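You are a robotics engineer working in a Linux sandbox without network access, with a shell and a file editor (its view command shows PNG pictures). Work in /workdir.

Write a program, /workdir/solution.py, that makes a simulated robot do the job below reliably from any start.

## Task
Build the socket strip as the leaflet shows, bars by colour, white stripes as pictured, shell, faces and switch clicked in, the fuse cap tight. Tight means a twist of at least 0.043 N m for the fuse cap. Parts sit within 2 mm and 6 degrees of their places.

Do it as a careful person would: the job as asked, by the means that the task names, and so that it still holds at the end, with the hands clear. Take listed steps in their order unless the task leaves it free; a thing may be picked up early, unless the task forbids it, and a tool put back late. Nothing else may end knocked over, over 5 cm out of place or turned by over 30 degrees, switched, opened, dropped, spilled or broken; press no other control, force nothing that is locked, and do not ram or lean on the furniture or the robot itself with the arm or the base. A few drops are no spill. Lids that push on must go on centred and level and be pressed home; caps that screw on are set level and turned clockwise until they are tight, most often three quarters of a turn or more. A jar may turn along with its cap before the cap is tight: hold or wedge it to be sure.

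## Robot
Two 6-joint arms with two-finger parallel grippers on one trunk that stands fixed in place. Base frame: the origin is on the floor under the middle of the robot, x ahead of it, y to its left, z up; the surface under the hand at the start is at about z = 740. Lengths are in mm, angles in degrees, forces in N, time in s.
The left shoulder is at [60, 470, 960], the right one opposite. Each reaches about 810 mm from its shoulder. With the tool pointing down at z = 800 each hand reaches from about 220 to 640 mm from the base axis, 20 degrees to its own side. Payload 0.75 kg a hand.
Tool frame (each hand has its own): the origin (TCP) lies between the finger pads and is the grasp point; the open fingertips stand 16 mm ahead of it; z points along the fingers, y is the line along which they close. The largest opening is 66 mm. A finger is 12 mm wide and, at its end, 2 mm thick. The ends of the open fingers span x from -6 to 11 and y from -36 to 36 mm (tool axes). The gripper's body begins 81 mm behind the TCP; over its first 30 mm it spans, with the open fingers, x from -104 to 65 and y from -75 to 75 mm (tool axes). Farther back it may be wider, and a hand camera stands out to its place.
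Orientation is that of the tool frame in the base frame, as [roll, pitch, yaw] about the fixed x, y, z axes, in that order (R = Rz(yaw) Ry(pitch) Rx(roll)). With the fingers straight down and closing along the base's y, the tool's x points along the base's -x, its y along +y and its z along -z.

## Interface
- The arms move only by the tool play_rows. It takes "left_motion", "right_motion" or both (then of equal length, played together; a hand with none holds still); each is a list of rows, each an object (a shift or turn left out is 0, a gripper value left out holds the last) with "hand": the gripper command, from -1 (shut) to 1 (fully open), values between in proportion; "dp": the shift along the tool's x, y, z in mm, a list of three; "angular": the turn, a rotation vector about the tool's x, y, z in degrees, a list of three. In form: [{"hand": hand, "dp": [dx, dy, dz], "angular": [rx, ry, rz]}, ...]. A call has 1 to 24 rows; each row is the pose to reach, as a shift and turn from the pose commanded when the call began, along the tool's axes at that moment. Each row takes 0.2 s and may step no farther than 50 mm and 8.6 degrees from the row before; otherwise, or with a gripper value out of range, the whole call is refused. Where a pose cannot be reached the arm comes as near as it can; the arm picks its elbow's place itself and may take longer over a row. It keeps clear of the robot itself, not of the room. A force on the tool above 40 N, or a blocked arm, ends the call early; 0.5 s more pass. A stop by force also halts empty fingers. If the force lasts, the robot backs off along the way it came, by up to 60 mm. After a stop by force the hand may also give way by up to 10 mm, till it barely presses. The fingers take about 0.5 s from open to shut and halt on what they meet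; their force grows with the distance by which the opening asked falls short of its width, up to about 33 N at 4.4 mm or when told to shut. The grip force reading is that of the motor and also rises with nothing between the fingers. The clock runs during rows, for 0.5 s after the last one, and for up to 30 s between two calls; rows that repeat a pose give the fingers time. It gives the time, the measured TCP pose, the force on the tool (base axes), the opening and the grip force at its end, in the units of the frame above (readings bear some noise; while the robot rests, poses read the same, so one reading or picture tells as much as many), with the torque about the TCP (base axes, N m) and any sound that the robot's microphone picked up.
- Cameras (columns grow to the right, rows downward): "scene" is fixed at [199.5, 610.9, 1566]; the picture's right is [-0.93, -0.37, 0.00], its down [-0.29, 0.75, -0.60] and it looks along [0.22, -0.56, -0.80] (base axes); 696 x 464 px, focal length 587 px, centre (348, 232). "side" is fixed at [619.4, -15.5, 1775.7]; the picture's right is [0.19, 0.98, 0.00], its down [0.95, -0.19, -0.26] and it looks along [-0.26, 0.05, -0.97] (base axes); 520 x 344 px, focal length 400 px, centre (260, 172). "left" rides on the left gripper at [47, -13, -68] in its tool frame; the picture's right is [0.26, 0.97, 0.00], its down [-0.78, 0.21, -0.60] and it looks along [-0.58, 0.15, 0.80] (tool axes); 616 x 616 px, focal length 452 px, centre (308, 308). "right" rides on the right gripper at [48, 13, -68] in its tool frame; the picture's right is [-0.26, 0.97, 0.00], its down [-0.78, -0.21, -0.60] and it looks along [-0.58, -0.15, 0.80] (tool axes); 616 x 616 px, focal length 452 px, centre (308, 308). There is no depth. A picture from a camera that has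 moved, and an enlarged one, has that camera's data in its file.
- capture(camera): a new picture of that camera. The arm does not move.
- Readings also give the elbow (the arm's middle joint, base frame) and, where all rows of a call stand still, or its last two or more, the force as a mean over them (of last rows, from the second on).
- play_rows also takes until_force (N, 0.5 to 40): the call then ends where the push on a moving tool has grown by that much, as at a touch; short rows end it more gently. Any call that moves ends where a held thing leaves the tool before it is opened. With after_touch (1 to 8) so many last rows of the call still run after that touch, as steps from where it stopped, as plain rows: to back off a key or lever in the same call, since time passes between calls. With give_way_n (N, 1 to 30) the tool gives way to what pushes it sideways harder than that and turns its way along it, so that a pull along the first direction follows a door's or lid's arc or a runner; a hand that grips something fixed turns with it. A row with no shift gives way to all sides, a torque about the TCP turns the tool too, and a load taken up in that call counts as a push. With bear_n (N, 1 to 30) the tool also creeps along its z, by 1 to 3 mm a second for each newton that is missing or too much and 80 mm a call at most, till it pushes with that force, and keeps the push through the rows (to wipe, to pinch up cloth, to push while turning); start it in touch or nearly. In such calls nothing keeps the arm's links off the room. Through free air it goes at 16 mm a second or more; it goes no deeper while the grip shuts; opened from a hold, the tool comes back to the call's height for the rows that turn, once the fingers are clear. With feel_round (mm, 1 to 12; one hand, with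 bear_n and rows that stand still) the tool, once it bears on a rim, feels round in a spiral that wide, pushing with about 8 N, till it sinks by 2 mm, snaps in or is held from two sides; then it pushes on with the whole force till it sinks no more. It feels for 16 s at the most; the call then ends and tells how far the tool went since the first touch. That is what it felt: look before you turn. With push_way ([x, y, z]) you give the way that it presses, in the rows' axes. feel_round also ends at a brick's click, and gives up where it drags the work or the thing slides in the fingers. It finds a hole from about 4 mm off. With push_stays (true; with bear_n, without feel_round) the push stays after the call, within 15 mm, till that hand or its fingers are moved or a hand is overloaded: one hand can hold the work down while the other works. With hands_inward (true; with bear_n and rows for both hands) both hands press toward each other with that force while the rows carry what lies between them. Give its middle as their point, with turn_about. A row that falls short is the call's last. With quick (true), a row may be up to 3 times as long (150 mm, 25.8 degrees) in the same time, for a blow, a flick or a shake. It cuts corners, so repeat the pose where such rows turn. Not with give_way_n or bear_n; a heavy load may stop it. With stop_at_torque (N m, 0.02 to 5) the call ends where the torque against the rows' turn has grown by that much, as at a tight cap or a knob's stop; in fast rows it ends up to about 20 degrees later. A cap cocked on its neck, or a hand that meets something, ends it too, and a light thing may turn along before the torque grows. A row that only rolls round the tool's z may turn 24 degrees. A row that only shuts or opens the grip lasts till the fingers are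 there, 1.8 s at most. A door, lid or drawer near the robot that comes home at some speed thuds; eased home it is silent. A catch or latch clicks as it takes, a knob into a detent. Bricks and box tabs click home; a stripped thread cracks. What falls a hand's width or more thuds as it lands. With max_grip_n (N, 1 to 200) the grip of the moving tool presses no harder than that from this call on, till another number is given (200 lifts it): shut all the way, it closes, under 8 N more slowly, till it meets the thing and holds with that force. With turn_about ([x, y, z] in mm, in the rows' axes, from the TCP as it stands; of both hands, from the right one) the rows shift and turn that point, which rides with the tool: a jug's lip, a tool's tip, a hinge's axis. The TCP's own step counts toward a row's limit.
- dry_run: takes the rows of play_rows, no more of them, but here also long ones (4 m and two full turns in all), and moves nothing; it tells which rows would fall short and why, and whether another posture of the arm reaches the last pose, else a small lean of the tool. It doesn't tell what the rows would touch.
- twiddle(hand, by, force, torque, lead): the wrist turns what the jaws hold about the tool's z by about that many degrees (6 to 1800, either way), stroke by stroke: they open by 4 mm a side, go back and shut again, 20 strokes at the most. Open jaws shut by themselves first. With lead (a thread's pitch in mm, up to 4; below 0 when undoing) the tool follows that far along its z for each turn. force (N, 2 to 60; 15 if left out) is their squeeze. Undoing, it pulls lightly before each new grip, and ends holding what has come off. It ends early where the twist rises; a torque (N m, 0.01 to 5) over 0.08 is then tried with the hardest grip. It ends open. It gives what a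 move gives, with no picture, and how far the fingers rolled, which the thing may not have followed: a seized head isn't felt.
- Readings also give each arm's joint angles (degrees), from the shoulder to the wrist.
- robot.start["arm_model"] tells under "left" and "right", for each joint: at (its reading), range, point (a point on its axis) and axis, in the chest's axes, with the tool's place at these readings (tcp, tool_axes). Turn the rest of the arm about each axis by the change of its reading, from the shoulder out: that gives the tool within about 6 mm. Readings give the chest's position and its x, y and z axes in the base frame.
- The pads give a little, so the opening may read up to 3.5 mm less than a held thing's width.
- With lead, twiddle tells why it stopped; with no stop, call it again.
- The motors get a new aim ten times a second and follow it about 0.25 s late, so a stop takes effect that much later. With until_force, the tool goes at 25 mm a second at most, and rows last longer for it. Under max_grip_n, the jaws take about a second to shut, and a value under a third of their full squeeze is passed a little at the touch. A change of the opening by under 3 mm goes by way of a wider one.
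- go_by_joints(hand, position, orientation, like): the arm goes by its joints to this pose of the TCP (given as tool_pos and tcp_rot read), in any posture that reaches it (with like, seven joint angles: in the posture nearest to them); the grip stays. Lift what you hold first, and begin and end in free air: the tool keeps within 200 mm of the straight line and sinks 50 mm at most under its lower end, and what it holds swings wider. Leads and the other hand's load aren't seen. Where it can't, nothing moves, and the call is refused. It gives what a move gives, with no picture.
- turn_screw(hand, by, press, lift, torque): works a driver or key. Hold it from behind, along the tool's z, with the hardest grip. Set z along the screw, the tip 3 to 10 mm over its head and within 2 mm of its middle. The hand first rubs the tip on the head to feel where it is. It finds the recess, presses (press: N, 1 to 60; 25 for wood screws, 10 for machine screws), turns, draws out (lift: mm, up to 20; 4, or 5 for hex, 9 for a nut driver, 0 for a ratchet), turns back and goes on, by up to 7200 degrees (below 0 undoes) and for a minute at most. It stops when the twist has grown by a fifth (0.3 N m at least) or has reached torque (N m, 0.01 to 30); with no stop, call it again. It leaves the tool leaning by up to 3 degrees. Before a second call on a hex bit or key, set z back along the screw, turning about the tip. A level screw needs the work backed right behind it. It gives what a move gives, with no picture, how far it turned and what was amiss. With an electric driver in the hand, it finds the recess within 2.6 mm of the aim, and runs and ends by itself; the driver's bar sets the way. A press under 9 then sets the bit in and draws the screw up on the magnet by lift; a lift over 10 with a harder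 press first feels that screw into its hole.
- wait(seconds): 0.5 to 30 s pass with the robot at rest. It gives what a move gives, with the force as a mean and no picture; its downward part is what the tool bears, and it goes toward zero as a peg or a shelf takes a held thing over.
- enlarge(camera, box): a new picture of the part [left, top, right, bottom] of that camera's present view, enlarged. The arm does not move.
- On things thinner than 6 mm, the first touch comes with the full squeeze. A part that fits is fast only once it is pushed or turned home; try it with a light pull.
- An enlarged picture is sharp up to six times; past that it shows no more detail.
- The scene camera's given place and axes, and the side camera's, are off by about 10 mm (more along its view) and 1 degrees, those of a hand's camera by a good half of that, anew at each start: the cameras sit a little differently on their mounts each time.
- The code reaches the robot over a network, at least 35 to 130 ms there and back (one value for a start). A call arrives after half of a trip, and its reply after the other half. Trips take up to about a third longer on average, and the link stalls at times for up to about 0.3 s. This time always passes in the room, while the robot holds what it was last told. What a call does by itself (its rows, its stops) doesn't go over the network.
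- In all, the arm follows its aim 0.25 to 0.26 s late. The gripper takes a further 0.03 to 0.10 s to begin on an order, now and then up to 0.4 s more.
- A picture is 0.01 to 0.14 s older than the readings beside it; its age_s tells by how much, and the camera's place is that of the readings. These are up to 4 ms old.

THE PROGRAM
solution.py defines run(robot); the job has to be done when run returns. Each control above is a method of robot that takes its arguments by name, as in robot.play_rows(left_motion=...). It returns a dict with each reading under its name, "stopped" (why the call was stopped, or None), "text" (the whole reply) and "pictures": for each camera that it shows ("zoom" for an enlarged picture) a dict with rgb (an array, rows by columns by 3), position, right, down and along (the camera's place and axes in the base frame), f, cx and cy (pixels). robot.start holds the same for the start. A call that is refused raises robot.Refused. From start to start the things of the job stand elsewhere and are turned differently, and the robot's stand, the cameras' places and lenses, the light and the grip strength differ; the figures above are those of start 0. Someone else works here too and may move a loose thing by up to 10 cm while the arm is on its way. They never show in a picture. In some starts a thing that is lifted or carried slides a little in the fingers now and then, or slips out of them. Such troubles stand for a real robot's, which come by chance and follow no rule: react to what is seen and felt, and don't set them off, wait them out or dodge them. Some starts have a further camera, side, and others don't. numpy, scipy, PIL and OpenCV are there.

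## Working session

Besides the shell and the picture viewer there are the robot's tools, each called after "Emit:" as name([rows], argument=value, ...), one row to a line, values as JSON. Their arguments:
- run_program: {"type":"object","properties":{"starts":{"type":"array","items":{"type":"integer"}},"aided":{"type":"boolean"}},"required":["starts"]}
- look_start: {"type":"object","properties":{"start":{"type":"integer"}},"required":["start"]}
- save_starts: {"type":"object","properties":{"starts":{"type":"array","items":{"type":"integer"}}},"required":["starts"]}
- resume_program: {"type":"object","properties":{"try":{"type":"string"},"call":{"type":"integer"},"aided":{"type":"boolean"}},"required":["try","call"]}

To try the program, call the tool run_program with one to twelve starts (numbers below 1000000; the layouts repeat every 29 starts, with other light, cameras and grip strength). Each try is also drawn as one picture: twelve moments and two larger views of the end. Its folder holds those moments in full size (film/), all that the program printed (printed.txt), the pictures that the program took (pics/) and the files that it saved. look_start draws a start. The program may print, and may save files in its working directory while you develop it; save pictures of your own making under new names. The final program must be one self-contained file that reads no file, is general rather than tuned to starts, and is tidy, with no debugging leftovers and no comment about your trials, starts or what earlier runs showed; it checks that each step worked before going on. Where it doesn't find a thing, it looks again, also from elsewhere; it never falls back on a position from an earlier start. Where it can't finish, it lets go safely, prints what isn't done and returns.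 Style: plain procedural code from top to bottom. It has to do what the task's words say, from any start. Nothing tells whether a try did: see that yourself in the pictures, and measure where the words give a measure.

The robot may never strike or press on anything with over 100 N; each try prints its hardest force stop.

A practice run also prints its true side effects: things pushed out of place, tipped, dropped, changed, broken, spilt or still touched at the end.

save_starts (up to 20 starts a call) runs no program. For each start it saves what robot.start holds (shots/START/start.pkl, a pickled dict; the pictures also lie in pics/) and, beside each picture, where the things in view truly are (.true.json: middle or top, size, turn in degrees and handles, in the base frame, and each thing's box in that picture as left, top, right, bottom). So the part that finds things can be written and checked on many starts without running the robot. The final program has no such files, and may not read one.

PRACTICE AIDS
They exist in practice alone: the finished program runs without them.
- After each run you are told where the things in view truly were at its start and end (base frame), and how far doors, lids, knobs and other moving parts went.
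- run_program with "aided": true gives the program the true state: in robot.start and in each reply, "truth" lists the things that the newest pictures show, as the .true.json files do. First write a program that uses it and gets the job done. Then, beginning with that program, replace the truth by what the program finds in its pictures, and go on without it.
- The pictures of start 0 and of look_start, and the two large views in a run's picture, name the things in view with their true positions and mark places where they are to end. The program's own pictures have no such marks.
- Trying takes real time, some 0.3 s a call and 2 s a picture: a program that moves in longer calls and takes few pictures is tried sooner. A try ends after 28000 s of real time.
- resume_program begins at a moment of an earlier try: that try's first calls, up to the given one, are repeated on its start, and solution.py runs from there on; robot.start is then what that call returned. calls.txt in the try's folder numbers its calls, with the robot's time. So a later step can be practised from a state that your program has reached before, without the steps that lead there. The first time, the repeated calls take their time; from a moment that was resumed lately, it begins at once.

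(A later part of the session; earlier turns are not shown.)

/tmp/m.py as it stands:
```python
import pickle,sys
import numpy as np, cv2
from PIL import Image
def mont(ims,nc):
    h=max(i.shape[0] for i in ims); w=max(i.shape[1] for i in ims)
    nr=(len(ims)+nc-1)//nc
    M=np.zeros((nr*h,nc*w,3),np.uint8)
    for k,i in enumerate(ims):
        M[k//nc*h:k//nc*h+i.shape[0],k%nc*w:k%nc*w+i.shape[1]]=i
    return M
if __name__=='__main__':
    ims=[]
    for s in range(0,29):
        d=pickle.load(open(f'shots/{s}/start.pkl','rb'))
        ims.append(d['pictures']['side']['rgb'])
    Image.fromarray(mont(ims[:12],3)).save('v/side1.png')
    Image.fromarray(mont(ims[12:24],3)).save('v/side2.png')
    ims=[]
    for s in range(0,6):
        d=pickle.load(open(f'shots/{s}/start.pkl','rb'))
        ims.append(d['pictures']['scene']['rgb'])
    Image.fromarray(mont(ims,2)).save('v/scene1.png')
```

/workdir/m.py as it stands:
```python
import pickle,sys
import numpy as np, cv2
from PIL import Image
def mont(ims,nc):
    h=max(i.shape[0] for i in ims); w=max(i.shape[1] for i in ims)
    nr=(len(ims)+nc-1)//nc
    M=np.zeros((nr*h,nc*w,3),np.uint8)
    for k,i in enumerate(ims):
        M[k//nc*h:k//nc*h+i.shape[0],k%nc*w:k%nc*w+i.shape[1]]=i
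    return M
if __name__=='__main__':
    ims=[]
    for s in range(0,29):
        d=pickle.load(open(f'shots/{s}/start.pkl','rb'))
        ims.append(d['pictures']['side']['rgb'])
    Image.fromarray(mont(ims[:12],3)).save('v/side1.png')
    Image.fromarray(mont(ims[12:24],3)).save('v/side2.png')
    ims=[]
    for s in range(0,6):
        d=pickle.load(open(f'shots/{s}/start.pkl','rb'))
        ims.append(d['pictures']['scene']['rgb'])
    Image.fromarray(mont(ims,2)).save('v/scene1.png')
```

```bash
cd /workdir; cat > ov.py <<'E'
import sys,glob,cv2
from m import mont
run=sys.argv[1]; ids=[int(a) for a in sys.argv[3:]]; size=int(sys.argv[2])
ims=[]
for i in ids:
    f=glob.glob(f'runs/{run}/n{i:03d}_*.jpg')[0]; im=cv2.resize(cv2.imread(f),(size,size),interpolation=cv2.INTER_AREA)
    cv2.putText(im,f.split('/')[-1][1:-4],(3,14),0,.5,(0,255,255),1,cv2.LINE_AA); ims.append(im)
cv2.imwrite('v/a.png',mont(ims,max(1,1600//size)))
E
python ov.py 015_start9 400 1 2 3 5 7 10 16 22 23 27 28 15
```

```text
(no output)
```

View /workdir/v/a.png

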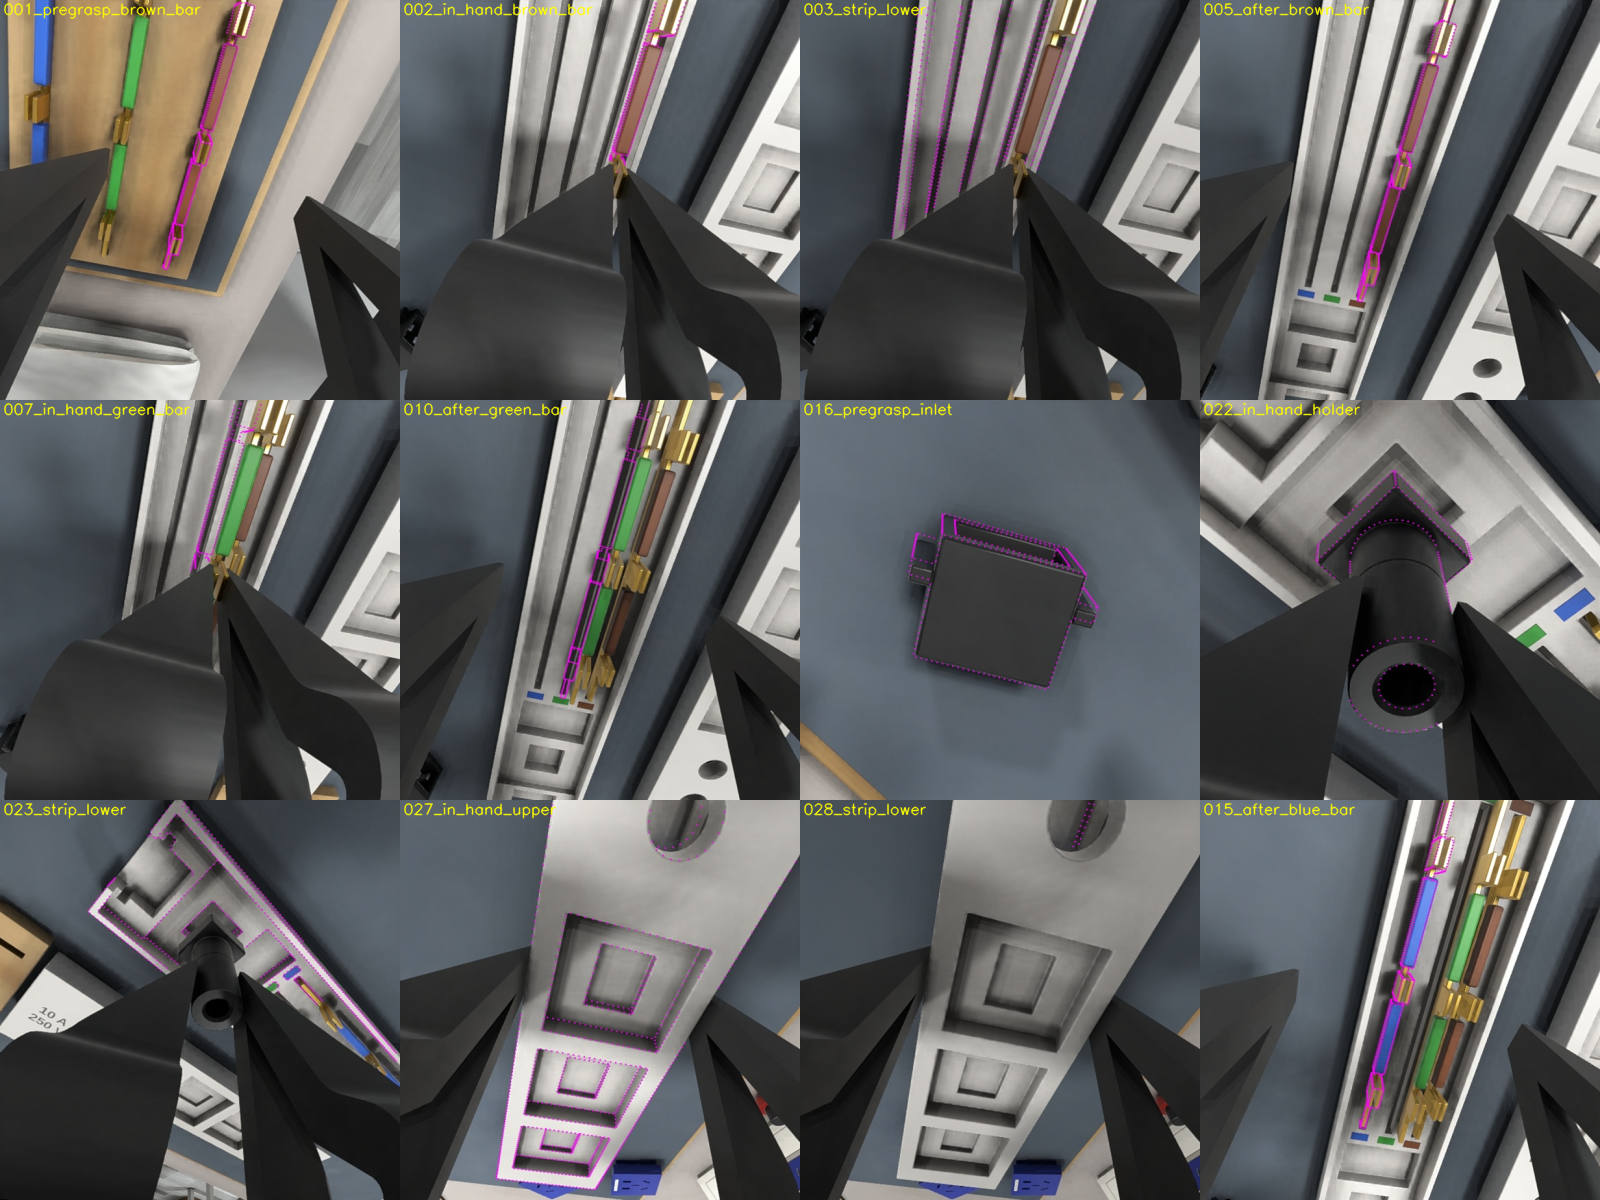

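```bash
cd /workdir; ls; wc -l src/*.py; cat src/10_geometry.py src/20_models.py
```

```text
__pycache__
a.py
build.sh
cal.pkl
calib.py
calx.pkl
cam.py
d.py
dev.py
kin.py
lowposes.pkl
m.py
main.py
models.py
ov.py
pfit.py
pics
runs
shots
solution.py
src
start0
v
vis.py
x.py
  106 src/10_geometry.py
  191 src/20_models.py
  253 src/30_arms.py
  186 src/40_vision.py
  225 src/50_survey.py
  118 src/70_planning.py
   67 src/80_handling.py
 1146 total
"""Builds the socket strip of the leaflet.

Lengths are in mm and angles in degrees. A pose is a 4 x 4 matrix. Every part has a solid
model, whose edges are fitted to the hand cameras' pictures; the same fits calibrate the arms.
"""
import os
from functools import lru_cache

os.environ.setdefault("OPENBLAS_NUM_THREADS", "1")

import cv2
import numpy as np
from numpy.linalg import inv, norm
from scipy import ndimage
from scipy.spatial.transform import Rotation

cv2.setNumThreads(1)

HANDS = ("left", "right")
SIDE = {"left": 1, "right": -1}
X, Y, Z = np.eye(3)
TABLE_Z = 740.0
BOARD_Z = 751.0

STATE = {}  # the robot and its last reply
ARM = {}  # by hand: aim, readings, calibration and what it holds
THING = {}  # by name: kind, pose and state of everything on the table


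class Trouble(Exception):
    """A step did not work as it should."""


# ---------------------------------------------------------------------------- geometry


def pose(p=(0, 0, 0), R=np.eye(3)):
    p = np.asarray(p, float)
    T = np.zeros(np.broadcast_shapes(p.shape[:-1], R.shape[:-2]) + (4, 4))
    T[..., :3, :3], T[..., :3, 3], T[..., 3, 3] = R, p, 1
    return T


def about(axis, degrees):
    """Rotation about x (0), y (1) or z (2)."""
    a = np.radians(degrees)
    R = np.zeros(np.shape(a) + (3, 3))
    i, j = (axis + 1) % 3, (axis + 2) % 3
    R[..., axis, axis] = 1
    R[..., i, i] = R[..., j, j] = np.cos(a)
    R[..., j, i], R[..., i, j] = np.sin(a), -np.sin(a)
    return R


def rotation(vector):
    v = np.asarray(vector, float)
    return Rotation.from_rotvec(v.reshape(-1, 3), degrees=True).as_matrix().reshape(v.shape + (3,))


def turn_of(T):
    R = T[..., :3, :3]
    return Rotation.from_matrix(R.reshape(-1, 3, 3)).as_rotvec(degrees=True).reshape(R.shape[:-1])


def flat(x, y, z, yaw=0.0):
    return pose(np.stack(np.broadcast_arrays(x, y, z), -1), about(2, yaw))


def yaw_of(T):
    return np.degrees(np.arctan2(T[..., 1, 0], T[..., 0, 0]))


def apply(T, points):
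    if np.ndim(points) == 1:
        return T[..., :3, :3] @ points + T[..., :3, 3]
    return points @ np.swapaxes(T[..., :3, :3], -1, -2) + T[..., None, :3, 3]


def moved(T, shift):
    return pose(shift) @ T


def nudged(T, step, centre):
    """T shifted by step[:3] and turned by step[3:] about the centre."""
    return pose(centre + step[:3], rotation(step[3:])) @ moved(T, -centre)


def unit(v):
    return v / np.maximum(norm(v, axis=-1, keepdims=True), 1e-9)


def angle_between(a, b):
    return np.degrees(np.arccos(np.clip(np.sum(unit(a) * unit(b), -1), -1, 1)))


def swing(a, b):
    """The smallest rotation that takes direction a to direction b."""
    axis = np.cross(a, b)
    return rotation((unit(axis) if norm(axis) > 1e-9 else X) * angle_between(a, b))


def downward(p, yaw=0.0, tilt=0.0):
    """A tool pose. At yaw 0 the camera is on the robot's side; tilt leans the hand that way."""
    return pose(p, about(2, yaw) @ about(1, -np.asarray(tilt, float)) @ np.diag([-1.0, 1, -1]))


# ---------------------------------------------------------------------------- solid models


def box(x0, x1, y0, y1, z0, z1, solid=True):
    return "box", solid, np.array([x0, y0, z0], float), np.array([x1, y1, z1], float)


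def slab(x, y, length, width, z0, z1, solid=True):
    return box(x - length / 2, x + length / 2, y - width / 2, y + width / 2, z0, z1, solid)


def rod(x, y, diameter, z0, z1, solid=True):
    return ("rod",) + slab(x, y, diameter, diameter, z0, z1, solid)[1:]


def inside(shapes, points):
    """Which points lie in the solid. Later shapes add to earlier ones or cut into them."""
    result = np.zeros(points.shape[:-1], bool)
    for form, solid, low, high in shapes:
        hit = ((points >= low) & (points <= high)).all(-1)
        if form == "rod":
            hit &= norm(points[..., :2] - (low + high)[:2] / 2, axis=-1) <= (high - low)[0] / 2
        result[hit] = solid
    return result


def spread(length, spacing):
    count = max(2, round(length / spacing))
    return (np.arange(count)[:, None] + 0.5) / count * 2 - 1


def creases(shapes, spacing):
    """Points on the solid's edges, the normals of the two faces there, and which are convex."""
    rows = []
    for form, _, low, high in shapes:
        mid, half = (low + high) / 2, (high - low) / 2
        if form == "box":
            for along, a, b in ((X, Y, Z), (Y, Z, X), (Z, X, Y)):
                line = spread(2 * half @ along, spacing) * along
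                rows += [(mid + (line + i * a + j * b) * half, a, b)
                         for i in (-1, 1) for j in (-1, 1)]
        else:
            ring = about(2, 180 * spread(2 * np.pi * half[0], spacing)[:, 0])[..., 0]
            rows += [(mid + (ring + end * Z) * half, ring, Z) for end in (-1, 1)]
    P, A, B = np.concatenate([np.broadcast_arrays(*row) for row in rows], axis=1)
    signs = np.array([(1, 1), (1, -1), (-1, 1), (-1, -1)])
    filled = np.stack([inside(shapes, P + 0.12 * (i * A + j * B)) for i, j in signs], 1)
    convex, concave = filled.sum(1) == 1, filled.sum(1) == 3
    outward = signs[(filled == convex[:, None]).argmax(1)] * np.where(convex, -1, 1)[:, None]
    keep = np.flatnonzero(convex | concave)
    keep = keep[np.unique(np.round(P[keep] / 0.5), axis=0, return_index=True)[1]]
    return P[keep], (A * outward[:, :1])[keep], (B * outward[:, 1:])[keep], convex[keep]


def voxels(shapes, low, high, cell):
    axes = [np.arange(low[i] + cell / 2, high[i], cell) for i in range(3)]
    grid = np.zeros([len(a) for a in axes], bool)
    for form, solid, a, b in shapes:
        part = tuple(slice(*np.searchsorted(axes[i], [a[i], b[i]])) for i in range(3))
        mid = (a + b) / 2
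        radius = np.hypot(axes[0][part[0], None] - mid[0], axes[1][None, part[1]] - mid[1])
        grid[part][(radius <= b[0] - mid[0]) | (form == "box")] = solid
    return np.pad(grid, 1)


def make_model(shapes, marks=(), spacing=1.0, cell=0.25):
    """Marks are flat rectangles on upper faces: x, y, length, width, z, turn."""
    P, A, B, convex = creases(shapes, spacing)
    D = np.cross(A, B)
    for x, y, length, width, z, turn in marks:
        u, v = about(2, turn).T[:2]
        for along, across in ((u * length, v * width), (v * width, u * length)):
            line = spread(norm(along), spacing) * along / 2 + [x, y, z]
            line = np.r_[line + across / 2, line - across / 2]
            up = np.tile(Z, (len(line), 1))
            P, A, B, D = np.r_[P, line], np.r_[A, up], np.r_[B, up], np.r_[D, 0 * up + unit(along)]
            convex = np.r_[convex, np.ones(len(line), bool)]
    low = np.min([s[2] for s in shapes if s[1]], 0)
    high = np.max([s[3] for s in shapes if s[1]], 0)
    return dict(shapes=shapes, P=P, A=A, B=B, D=D, convex=convex, low=low, high=high,
                mid=(low + high) / 2, spacing=spacing, cell=cell,
                grid=voxels(shapes, low, high, cell))


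@lru_cache(None)
def skin_of(kind):
    """Points all over a model's surface."""
    model = MODEL[kind]
    cells = np.argwhere(model["grid"] & ~ndimage.binary_erosion(model["grid"]))
    points = model["low"] + (cells - 0.5) * model["cell"]
    return points[np.unique(np.round(points / 0.7) @ [1e6, 1e3, 1], return_index=True)[1]]


SOCKETS_X = (-5, 45, 95)
GROOVES_Y = {"brown": -14, "green": 0, "blue": 14}
FUSE_X, SWITCH_X = -82, -52

MODEL = {
    "board": make_model([slab(0, 0, 638, 328, -11, -1), slab(0, 0, 628, 317.6, -1, 0)], (), 6, 1),
    "lower": make_model(
        [slab(0, 0, 260, 56, 0.6, 22), slab(0, 0, 254, 50, 10, 22, False),
         box(-127, -104, -25, 25, 10, 14), box(-127, -107.4, -13.6, 13.6, 3, 14, False),
         box(-130, -127, -13.6, 13.6, 3, 22, False), slab(-123.2, 0, 4, 35.2, 3, 14, False),
         slab(FUSE_X, 0, 21.2, 21.2, 3, 10, False), slab(SWITCH_X, 0, 24, 40, 3, 10, False)]
        + [slab(45, y, 151.2, 3.6, 3, 10, False) for y in GROOVES_Y.values()],
        [(x, y, 4.3, 9, 10, 0) for x in (-35, 123.7) for y in GROOVES_Y.values()], 2, 0.5),
    "upper": make_model(
        [slab(0, 0, 260, 56, 6, 23), rod(FUSE_X, 0, 17.4, 6, 23, False),
         rod(SWITCH_X, 0, 16.1, 6, 23, False)]
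        + [slab(x, 0, 41.2, 41.2, 16, 23, False) for x in SOCKETS_X]
        + [slab(x, 0, 23.3, 17.4, 13.3, 16, False) for x in SOCKETS_X], (), 2, 0.5),
    "rack": make_model([slab(0, 0, 165.2, 100, 0.4, 8.7)], spacing=3, cell=1),
    "block": make_model([box(-20.3, 74.5, -17.9, 17.9, 0.4, 13), rod(0, 0, 7.8, 2, 13, False),
                         rod(55.5, 0, 16.3, 2, 13, False)], spacing=2, cell=0.5),
    "bar": make_model([slab(0, 0, 150, 2.3, 0, 10)]
                      + [slab(x, 0, 9.8, 4.8, 7.3, 22) for x in (-50, 0, 50)]
                      + [slab(x, 0, 33.8, 4.8, 7.3, 13.5) for x in (-25, 25)]),
    "inlet": make_model([slab(0, 0, 22, 25.9, 0, 24), slab(-4.6, 0, 2.8, 34, 0, 24),
                         box(-11, 3, -10.5, 10.5, 3.5, 20.5, False)]),
    "holder": make_model([slab(0, 0, 20, 20, 0, 7.7), rod(0, 0, 16, 7.7, 45),
                          rod(0, 0, 7.6, 20, 45, False)]),
    "shutter": make_model([slab(0, 0, 22, 16, 0, 3), slab(0, 0, 15, 5, 3, 13)], spacing=0.8),
    "face": make_model([slab(0, 0, 40, 40, 0, 6.7), slab(0, 0, 46, 46, 6.7, 15)],
                       [(0, 19, 24, 3.1, 15, 0), (7.5, 9, 4, 8, 15, 0), (-7.5, 9, 4, 8, 15, 0),
                        (0, 0, 2, 8, 15, 0), (7.5, -10, 2, 8, 15, -30), (-7.5, -10, 2, 8, 15, 30)],
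                       1.3, 0.5),
    "fuse": make_model([rod(0, 0, 6, 0, 32)], spacing=0.7),
    "switch": make_model([rod(0, 0, 15.1, 0, 12), rod(0, 0, 22, 12, 21), rod(0, 0, 15, 21, 25)]),
    "cap": make_model([rod(0, 0, 17.9, 0, 15), rod(0, 0, 16, 0, 9, False)]),
}


def finger_section(width, back):
    """A finger's x range and its inner and outer y at this distance behind its tip."""
    inner = width / 2 + 0.096 * back
    return -1.8 - 0.353 * back, 8.2 + 0.194 * back, inner, inner + 1.66 + 0.356 * min(back, 50)


def finger_model(width):
    """The fingers' edges that their own camera sees."""
    lines = []
    for side in (-1, 1):
        corners = []
        for back in (0, 30):
            rear, front, inner, outer = finger_section(width, back)
            corners += [np.array([x, side * y, 16 - back])
                        for x, y in ((rear, inner), (front, inner), (front, outer))]
        lines += [(corners[i], corners[j]) for i, j in ((0, 1), (1, 2), (0, 3), (2, 5))]
    P = [(a + b) / 2 + spread(norm(b - a), 0.7) * (b - a) / 2 for a, b in lines]
    D = [0 * p + unit(b - a) for p, (a, b) in zip(P, lines)]
    return dict(P=np.concatenate(P), D=np.concatenate(D), mid=np.zeros(3), grid=None)


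def screened(model, points, eye, samples=40):
    """Which points the model hides from the eye (all in the model's frame)."""
    ray = unit(eye - points)
    ray[np.abs(ray) < 1e-6] = 1e-6
    a, b = (model["low"] - points) / ray, (model["high"] - points) / ray
    enter = np.maximum(np.minimum(a, b).max(1), 0)
    leave = np.maximum(a, b).min(1)
    hit = leave > enter
    t = enter[hit, None] + (leave - enter)[hit, None] * ((np.arange(samples) + 0.5) / samples) ** 1.3
    cells = (points[hit, None] + t[..., None] * ray[hit, None] - model["low"]) / model["cell"] + 1
    cells = np.minimum(cells.astype(int), np.array(model["grid"].shape) - 1)
    hit[hit] = model["grid"][cells[..., 0], cells[..., 1], cells[..., 2]].any(1)
    return hit


def visible_edges(model, eye):
    """Points, directions and weights of the edges seen from the eye. Outlines count most."""
    if model["grid"] is None:
        return model["P"], model["D"], np.ones(len(model["P"]))
    ray = unit(eye - model["P"])
    a, b = np.sum(ray * model["A"], 1), np.sum(ray * model["B"], 1)
    keep = np.where(model["convex"], np.maximum(a, b), np.minimum(a, b)) > 0.05
    P, D = model["P"][keep], model["D"][keep]
    N = (model["A"] * (a > 0)[:, None] + model["B"] * (b > 0)[:, None])[keep]
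    W = np.where(model["convex"], np.where(a * b < 0, 1, 0.6), 0.2)[keep]
    for form, solid, low, high in model["shapes"]:
        mid, half = (low + high) / 2, (high - low) / 2
        toward = (eye - mid) * [1, 1, 0]
        if form == "rod" and solid and norm(toward) > 1.5 * half[0]:
            for side in (-1, 1):
                out = about(2, side * np.degrees(np.arccos(half[0] / norm(toward)))) @ unit(toward)
                line = mid + (out + spread(2 * half[2], model["spacing"]) * Z) * half
                P, D, N = np.r_[P, line], np.r_[D, 0 * line + Z], np.r_[N, 0 * line + out]
                W = np.r_[W, np.ones(len(line))]
    keep = ~screened(model, P + N * model["cell"] * 0.9, eye)
    return P[keep], D[keep], W[keep]
```

```bash
cd /workdir; cat src/30_arms.py src/40_vision.py
```

```text
# ---------------------------------------------------------------------------- arms

UPPER_ARM = np.array([59.55, 0, 300])
FOREARM, WRIST_TO_TCP = 300.0, 199.7
JOINT_LOW = np.array([-100, -60, 28, -120, 14, -168])
JOINT_HIGH = np.array([100, 67, 160, 120, 119, 168])


def shoulder(hand):
    return np.array([60.0, 470 * SIDE[hand], 960])


def pose_at(hand, q):
    """The tool's pose at these six joint angles."""
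    s = -SIDE[hand]
    R = about(2, s * q[..., 0]) @ about(1, q[..., 1])
    p = shoulder(hand) + R @ UPPER_ARM
    R = R @ about(1, q[..., 2])
    p = p + R[..., 2] * FOREARM
    R = R @ about(2, s * q[..., 3]) @ about(1, q[..., 4])
    return pose(p + R[..., 2] * WRIST_TO_TCP, R @ about(2, s * q[..., 5]))


def joints_at(hand, T):
    """The inverse of pose_at. Beyond its reach the arm is stretched toward the pose."""
    wrist = T[..., :3, 3] - T[..., :3, 2] * WRIST_TO_TCP - shoulder(hand)
    upper, crook = norm(UPPER_ARM), np.arctan2(UPPER_ARM[0], UPPER_ARM[2])
    waist = np.degrees(np.arctan2(wrist[..., 1], wrist[..., 0]))
    cosine = (np.sum(wrist**2, -1) - upper**2 - FOREARM**2) / (2 * upper * FOREARM)
    bend = np.arccos(np.clip(cosine, -1, 1))
    lean = np.arctan2(norm(wrist[..., :2], axis=-1), wrist[..., 2])
    lean = lean - np.arctan2(FOREARM * np.sin(bend), upper + FOREARM * np.cos(bend))
    M = np.swapaxes(about(2, waist) @ about(1, np.degrees(lean + bend)), -1, -2) @ T[..., :3, :3]
    s = -SIDE[hand]
    return np.degrees(np.stack([
        s * np.radians(waist), lean - crook, bend + crook, s * np.arctan2(M[..., 1, 2], M[..., 0, 2]),
        np.arccos(np.clip(M[..., 2, 2], -1, 1)), s * np.arctan2(M[..., 2, 1], -M[..., 2, 0])], -1))


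def true_pose(hand, q, errors=None):
    """Where the tool truly is at these readings. Errors: joint offsets, shift, camera mount."""
    errors = ARM[hand]["errors"] if errors is None else errors
    return moved(pose_at(hand, q + errors[..., :6]), errors[..., 6:9])


def mount(hand, errors=None):
    """The camera's pose in the tool frame."""
    errors = ARM[hand]["errors"] if errors is None else errors
    return ARM[hand]["given_mount"] @ pose(errors[..., 9:12], rotation(errors[..., 12:15]))


def joints_for(hand, T):
    errors = ARM[hand]["errors"]
    return joints_at(hand, moved(T, -errors[6:9])) - errors[:6]


def within_range(q, margin=0):
    return ((q > JOINT_LOW + margin) & (q < JOINT_HIGH - margin)).all(-1)


def tool(hand):
    return true_pose(hand, ARM[hand]["q"])


def read_pose(reply, hand):
    R = Rotation.from_euler("xyz", reply[hand + "_tcp_rot"], degrees=True).as_matrix()
    return pose(reply[hand + "_tool_pos"], R)


def take_in(reply, active=None):
    """Keeps a reply's readings. After a stop the moving arm is aimed at where it stands."""
    STATE["reply"] = reply
    for hand in HANDS:
        arm = ARM[hand]
        arm["q"] = joints_at(hand, read_pose(reply, hand))
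        arm["width"] = reply[hand + "_gripper_width"]
        if hand == active and reply["stopped"]:
            arm["aim"] = arm["q"].copy()
    return reply


def trailing(q, way):
    """How far joints that move this way (-1 to 1) stay off their aim, by weight and friction."""
    upper, fore, roll, pitch = np.radians([q[1] + 11, q[1] + q[2], q[3], q[4]])
    hand = np.sin(fore) * np.cos(pitch) + np.cos(fore) * np.sin(pitch) * np.cos(roll)
    load = np.array([1, np.sin(upper), np.sin(fore), hand])
    sag = [0, load @ [0.26, 0.95, 0.55, 0.14], load @ [0.04, 0, 0.46, 0.08],
           -0.4 * np.sin(fore) * np.sin(roll) * np.sin(pitch),
           0.38 * (np.sin(fore) * np.cos(roll) * np.cos(pitch) + np.cos(fore) * np.sin(pitch)), 0]
    friction = [0.24, load @ [0.31, 0.47, 0.11, 0.08], 0.45, 0.15, 0.15, 0.22]
    return sag - way * friction


def play(hand, aims, grip=None, **options):
    """Plays one row for each of these joint aims."""
    arm = ARM[hand]
    back = inv(pose_at(hand, arm["aim"]))
    rows = []
    for aim in aims:
        step = back @ pose_at(hand, aim)
        rows.append({"dp": step[:3, 3].tolist(), "angular": turn_of(step).tolist()})
        if grip is not None:
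            rows[-1]["hand"] = float(np.clip(grip / 33 - 1, -1, 1))
    reply = STATE["robot"].play_rows(**{hand + "_motion": rows}, **options)
    arm["aim"] = np.array(aims[-1])
    return take_in(reply, hand)


def aims_along(hand, path):
    """The joint aims that make the joints pass through these readings despite their friction."""
    aims, last, way = [], ARM[hand]["q"], np.zeros(6)
    for q in path:
        moving = np.abs(q - last) > 0.05
        way = np.where(moving, np.sign(q - last), way)
        last = np.where(moving, q, last)
        aims.append(q - trailing(q, way) - ARM[hand]["bias"])
    return aims


def follow(hand, path, grip=None, **options):
    """Moves through these joint readings, one row each. Tells whether it was not stopped."""
    aims = [ARM[hand]["aim"]]
    for aim in aims_along(hand, path):
        step = inv(pose_at(hand, aims[-1])) @ pose_at(hand, aim)
        count = int(max(norm(step[:3, 3]) / 46, norm(turn_of(step)) / 8.2)) + 1
        aims += list(np.linspace(aims[-1], aim, count + 1)[1:])
    for first in range(1, len(aims), 20):
        if play(hand, aims[first:first + 20], grip, **options)["stopped"]:
            return False
    return True


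def straight(hand, start, end, pace):
    """Joint readings along a straight line of the tool, in steps of at most pace."""
    turn = turn_of(end @ inv(start))
    shift = end[:3, 3] - start[:3, 3]
    count = int(max(norm(shift) / pace, norm(turn) / min(7, pace))) + 1
    u = np.arange(1, count + 1)[:, None] / count
    return list(joints_for(hand, pose(start[:3, 3] + u * shift, rotation(u * turn) @ start[:3, :3])))


def rest(seconds=0.5):
    return take_in(STATE["robot"].wait(seconds=seconds))


def error_at(hand, goal, point=16 * Z):
    """How far this point of the tool is from where it would be at the goal."""
    return apply(tool(hand), point) - apply(goal, point)


def descend(hand, goal, rise, grip=None, **options):
    """Comes down slowly to the pose from straight above it, and learns from what it misses."""
    top = moved(goal, rise * Z)
    path = straight(hand, tool(hand), top, 10)
    return follow(hand, path + path[-1:] + straight(hand, top, goal, 2.5), grip, **options)


def learn(hand, goal, gain=0.6):
    ARM[hand]["bias"] = ARM[hand]["bias"] + gain * np.clip(ARM[hand]["q"] - joints_for(hand, goal), -1, 1)


def settle(hand, goal, tolerance, grip=None, point=16 * Z):
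    """Brings the point of the tool to its goal in free air."""
    for _ in range(6):
        if not descend(hand, goal, 8, grip):
            raise Trouble("the %s arm was stopped on its way down" % hand)
        learn(hand, goal)
        if norm(error_at(hand, goal, point) * [1, 1, 0.5]) < tolerance:
            return


def set_grip(hand, width, **options):
    return play(hand, [ARM[hand]["aim"]] * 2, width, **options)


def hand_hull():
    """Points on the shut hand in the tool frame, and how each shifts with the opening."""
    points = []
    for back in (0, 3, 6, 10, 14, 19, 25, 32, 40, 50, 70):
        rear, front, inner, outer = finger_section(0, back)
        points += [(x, side * y, 16 - back, side / 2) for x in np.linspace(rear, front, 4)
                   for y in (inner, outer) for side in (-1, 1)]
    for xs, ys, zs in (((-28, 30), np.linspace(-76, 76, 7), (-80, -112)),
                       ((40, 66), (-27, 0, 27), (-62, -92)),
                       ((-105, -75, -45), (-26, 0, 26), (-98, -140)),
                       ((-32, 32), (-36, 36), (-150, -200, -235))):
        points += [(x, y, z, 0) for x in xs for y in ys for z in zs]
    return np.array(points)[:, :3], np.array(points)[:, 3:] * Y


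HAND_POINTS, HAND_SPREAD = hand_hull()


def hand_points(width):
    return HAND_POINTS + np.asarray(width)[..., None, None] * HAND_SPREAD


def hull_of(kind):
    """Points on the outer edges of a part."""
    model = MODEL[kind]
    points = model["P"][model["convex"]]
    return points[:: max(1, len(points) // 150)]


def carried_points(hand):
    points = hand_points(ARM[hand]["width"])
    held = ARM[hand]["held"]
    if held:
        points = np.r_[points, apply(ARM[hand]["grip"], hull_of(THING[held]["kind"]))]
    return points


def raised(hand, T, points, level):
    """The pose above T with all points above the level, drawn in to stay within reach."""
    T = moved(T, Z * max(0, level - apply(T, points)[:, 2].min()))
    inward = unit((shoulder(hand) - T[:3, 3] + T[:3, 2] * WRIST_TO_TCP) * [1, 1, 0])
    while joints_for(hand, T)[2] < JOINT_LOW[2]:
        T = moved(T, 3 * inward)
    return T


def travel(hand, goal, grip=None, level=BOARD_Z + 80):
    """Goes to the pose over the top of everything on the table."""
    points = carried_points(hand)
    start = tool(hand)
    ARM[hand]["bias"] = np.zeros(6)
    first, last = raised(hand, start, points, level), raised(hand, goal, points, level)
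    a, b = joints_for(hand, first), joints_for(hand, last)
    way = pose_at(hand, np.linspace(a, b, 21))
    step = inv(way[:-1]) @ way[1:]
    count = int(20 * max(norm(step[:, :3, 3], axis=1).max() / 40, norm(turn_of(step), axis=1).max() / 7.5))
    path = straight(hand, start, first, 25) if norm(first - start) > 1 else []
    path += [joints_for(hand, raised(hand, true_pose(hand, q), points, level))
             for q in np.linspace(a, b, count + 2)[1:]]
    if norm(last - goal) > 1:
        path += straight(hand, last, goal, 15)
    if not follow(hand, path + path[-1:], grip):
        raise Trouble("the %s arm was stopped on its way" % hand)


def park(hand):
    goal = downward([330, 420 * SIDE[hand], 960], -15 * SIDE[hand])
    if norm(tool(hand)[:3, 3] - goal[:3, 3]) > 40:
        travel(hand, goal)


def bring(hand, goal, grip=None):
    """Travels with one arm, the other being out of its way."""
    park(HANDS[1 - HANDS.index(hand)])
    STATE["active"] = hand
    travel(hand, goal, grip)


# ---------------------------------------------------------------------------- fitting models

WIDE = ((2, 6), (2, 4), (1, 5), (1, 3), (0, 4), (0, 2))  # pyramid level, reach in its pixels
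NARROW = WIDE[2:]


def camera_pose(picture):
    axes = np.array([picture["right"], picture["down"], picture["along"]]).T
    return pose(picture["position"], Rotation.from_matrix(axes).as_matrix())


def make_view(hand, picture):
    view = dict(hand=hand, rgb=picture["rgb"], f=picture["f"], width=ARM[hand]["width"],
                centre=np.array([picture["cx"], picture["cy"]]) - 0.5,
                q=joints_at(hand, camera_pose(picture) @ inv(ARM[hand]["given_mount"])))
    update_view(view)
    return view


def update_view(view):
    """Sets the view's camera pose by the calibration, and masks the fingers."""
    hand = view["hand"]
    view["tool"] = true_pose(hand, view["q"])
    view["camera"] = view["tool"] @ mount(hand)
    view["free"] = np.ones(view["rgb"].shape[:2], np.uint8)
    for side in (-1, 1):
        for backs in ((0, 45), (45, 72)):
            corners = []
            for back in backs:
                rear, front, inner, outer = finger_section(view["width"], back)
                corners += [(x, side * y, 16 - back) for y in (inner, outer)
                            for x in (rear, front + 8 * (back > 45))]
            pixels = project(view, apply(view["tool"], np.array(corners))).clip(-9000, 9000)
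            cv2.fillConvexPoly(view["free"], cv2.convexHull(np.round(pixels).astype(np.int32)), 0)
    view["free"] = cv2.erode(view["free"], np.ones((9, 9), np.uint8))


def snap(hand, point=None, radius=0):
    """A new view; given a point, enlarged to this radius around it."""
    if point is None:
        return make_view(hand, STATE["robot"].capture(camera=hand)["pictures"][hand])
    lens = ARM[hand]["lens"]
    p = apply(inv(tool(hand) @ mount(hand)), point)
    size = lens["size"]
    half = np.clip(lens["f"] * radius / p[2], size / 10, size / 2)
    u, v = np.clip(p[:2] / p[2] * lens["f"] + [lens["cx"], lens["cy"]], half, size - half)
    part = [int(u - half), int(v - half), int(u - half) + int(2 * half), int(v - half) + int(2 * half)]
    return make_view(hand, STATE["robot"].enlarge(camera=hand, box=part)["pictures"]["zoom"])


def pyramid(view, level):
    if "levels" not in view:
        view["levels"] = [cv2.GaussianBlur(np.log(view["rgb"].astype(np.float32) + 20), (0, 0), 0.7)]
    while len(view["levels"]) <= level:
        view["levels"].append(cv2.pyrDown(view["levels"][-1]))
    return view["levels"][level]


def project(view, points):
    Q = apply(inv(view["camera"]), points)
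    return Q[..., :2] / np.maximum(Q[..., 2:], 1) * view["f"] + view["centre"]


def in_sight(view, pixels):
    u, v = np.round(pixels).clip(-1, 9999).astype(int).T
    rows, columns = view["free"].shape
    seen = (u > 3) & (v > 3) & (u < columns - 4) & (v < rows - 4)
    seen[seen] = view["free"][v[seen], u[seen]] > 0
    return seen


def edge_normals(Q, D):
    """Unit normals in the picture of edges with these places and directions in the camera frame."""
    tangent = D[..., :2] - Q[..., :2] / Q[..., 2:] * D[..., 2:]
    return unit(tangent)[..., ::-1] * [1, -1], norm(tangent, axis=-1)


def edges_in_view(view, model, T, screens=()):
    """The model's edges that are in sight: points, pixels, normals there and weights."""
    eye = view["camera"][:3, 3]
    P, D, W = visible_edges(model, apply(inv(T), eye))
    P, R = apply(T, P), view["camera"][:3, :3]
    Q = (P - eye) @ R
    normal, length = edge_normals(Q, D @ T[:3, :3].T @ R)
    pixels = project(view, P)
    keep = in_sight(view, pixels) & (length > 0.15) & (Q[:, 2] > 20)
    for kind, place in screens:
        back = inv(place)
        ahead = P[keep] + 0.8 * unit(eye - P[keep])
        keep[keep] = ~screened(MODEL[kind], apply(back, ahead), apply(back, eye))
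    return P[keep], pixels[keep], normal[keep], W[keep]


def edge_candidates(view, pixels, normal, level, reach):
    """Offsets and strengths of the three strongest edges along each normal."""
    steps = np.arange(-reach - 2, reach + 3)
    tangent = normal[:, ::-1] * [1, -1]
    grid = (pixels[:, None, None] / 2**level + steps[:, None] * normal[:, None, None]
            + np.array([-1.5, 0, 1.5])[:, None, None] * tangent[:, None, None])
    profile = cv2.remap(pyramid(view, level), grid.reshape(len(pixels), -1, 2).astype(np.float32), None,
                        cv2.INTER_LINEAR, borderMode=cv2.BORDER_REPLICATE)
    profile = profile.reshape(len(pixels), 3, -1, 3).mean(1)
    slope = norm(profile[:, 2:] - profile[:, :-2], axis=2)
    a, b, c = slope[:, :-2], slope[:, 1:-1], slope[:, 2:]
    strength = np.where((b >= a) & (b > c), b, 0)
    offset = steps[2:-2] + np.clip(0.5 * (a - c) / np.minimum(a - 2 * b + c, -1e-6), -1, 1)
    best = np.argsort(-strength, 1)[:, :3]
    return np.take_along_axis(offset, best, 1) * 2**level, np.take_along_axis(strength, best, 1)


def belief(shift, turn, axes=np.eye(3)):
    """The weight of a prior pose that is known to within this shift and turn along the axes."""
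    weight = np.zeros((6, 6))
    weight[:3, :3] = axes / np.square(shift) @ axes.T
    weight[3:, 3:] = axes / np.square(turn) @ axes.T
    return weight


def fit(views, model, T, prior, stages=WIDE, screens=(), expected=None):
    """Fits a model's edges to the views. Gives the pose, a score (0 to 1) and the fit's weight."""
    expected = T if expected is None else expected
    for level, reach in stages:
        centre = apply(T, model["mid"])
        drift = np.r_[centre - apply(expected, model["mid"]), turn_of(T @ inv(expected))]
        rows = []
        for view in views:
            P, pixels, normal, W = edges_in_view(view, model, T, screens)
            if len(P):
                Q = apply(inv(view["camera"]), P)
                slope = np.c_[normal, -np.sum(normal * Q[:, :2], 1) / Q[:, 2]] * view["f"] / Q[:, 2:]
                slope = slope @ view["camera"][:3, :3].T
                J = np.c_[slope, np.radians(np.cross(P - centre, slope))]
                rows.append((J, W) + edge_candidates(view, pixels, normal, level, reach))
        if sum(len(row[0]) for row in rows) < 12:
            return T, 0.0, np.zeros((6, 6))
        J, W, offset, strength = (np.concatenate(column) for column in zip(*rows))
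        quality = (strength / (strength + 0.06)) ** 2
        step, index = np.zeros(6), np.arange(len(J))
        for scale in np.geomspace(0.7 * reach, max(0.9, 0.2 * reach), 5) * 2**level:
            match = quality / (1 + ((offset - (J @ step)[:, None]) / scale) ** 2) ** 2
            best = match.argmax(1)
            weight = match[index, best] * W * 0.25 / scale**2
            firmness = J.T @ (J * weight[:, None])
            step = np.linalg.solve(firmness + prior, J.T @ (weight * offset[index, best]) - prior @ drift)
        T = nudged(T, step, centre)
    return T, float(match[index, best] @ W / W.sum()), firmness


def edge_maps(view, level, margin):
    """For twelve directions, how much of an edge with that normal each pixel shows."""
    gx, gy = (cv2.Sobel(pyramid(view, level), cv2.CV_32F, *d) / 4 for d in ((1, 0), (0, 1)))
    xx, xy, yy = (gx * gx).sum(2), (gx * gy).sum(2), (gy * gy).sum(2)
    strength, direction = np.sqrt(xx + yy), 0.5 * np.arctan2(2 * xy, xx - yy)
    strength = strength / (strength + 0.12) * view["free"][:: 2**level, :: 2**level]
    maps = [cv2.GaussianBlur(strength * np.cos(direction - k * np.float32(np.pi / 12)) ** 8, (0, 0), 0.7)
            for k in range(12)]
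    maps = np.pad(maps, ((0, 0), (margin, margin + 1), (margin, margin + 1)))
    return np.lib.stride_tricks.sliding_window_view(maps, (2 * margin + 1,) * 2, (1, 2))


def direction_bins(normal):
    return np.round(np.arctan2(normal[..., 1], normal[..., 0]) * 12 / np.pi).astype(int) % 12


def slide(view, model, guesses, level, margin, screens=()):
    """Slides each guess over the picture to where its edges match best; the best come first."""
    maps = edge_maps(view, level, margin)
    found = []
    for T in guesses:
        P, pixels, normal, W = edges_in_view(view, model, T, screens)
        some = slice(None, None, len(P) // 300 + 1)
        if len(P) > 12:
            u, v = np.round(pixels[some] / 2**level).astype(int).T
            score = np.tensordot(W[some], maps[direction_bins(normal[some]), v, u], 1) / W[some].sum()
            row, column = np.unravel_index(score.argmax(), score.shape)
            depth = apply(inv(view["camera"]), P)[:, 2].mean()
            shift = np.array([column - margin, row - margin, 0]) * 2**level * depth / view["f"]
            found.append((score.max(), moved(T, view["camera"][:3, :3] @ shift)))
    return [T for _, T in sorted(found, key=lambda pair: -pair[0])]


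def best_fit(views, model, guesses, prior, **options):
    results = [fit(views, model, T, prior, **options) for T in guesses]
    return max(results, key=lambda result: result[1], default=(None, 0.0, None))
```

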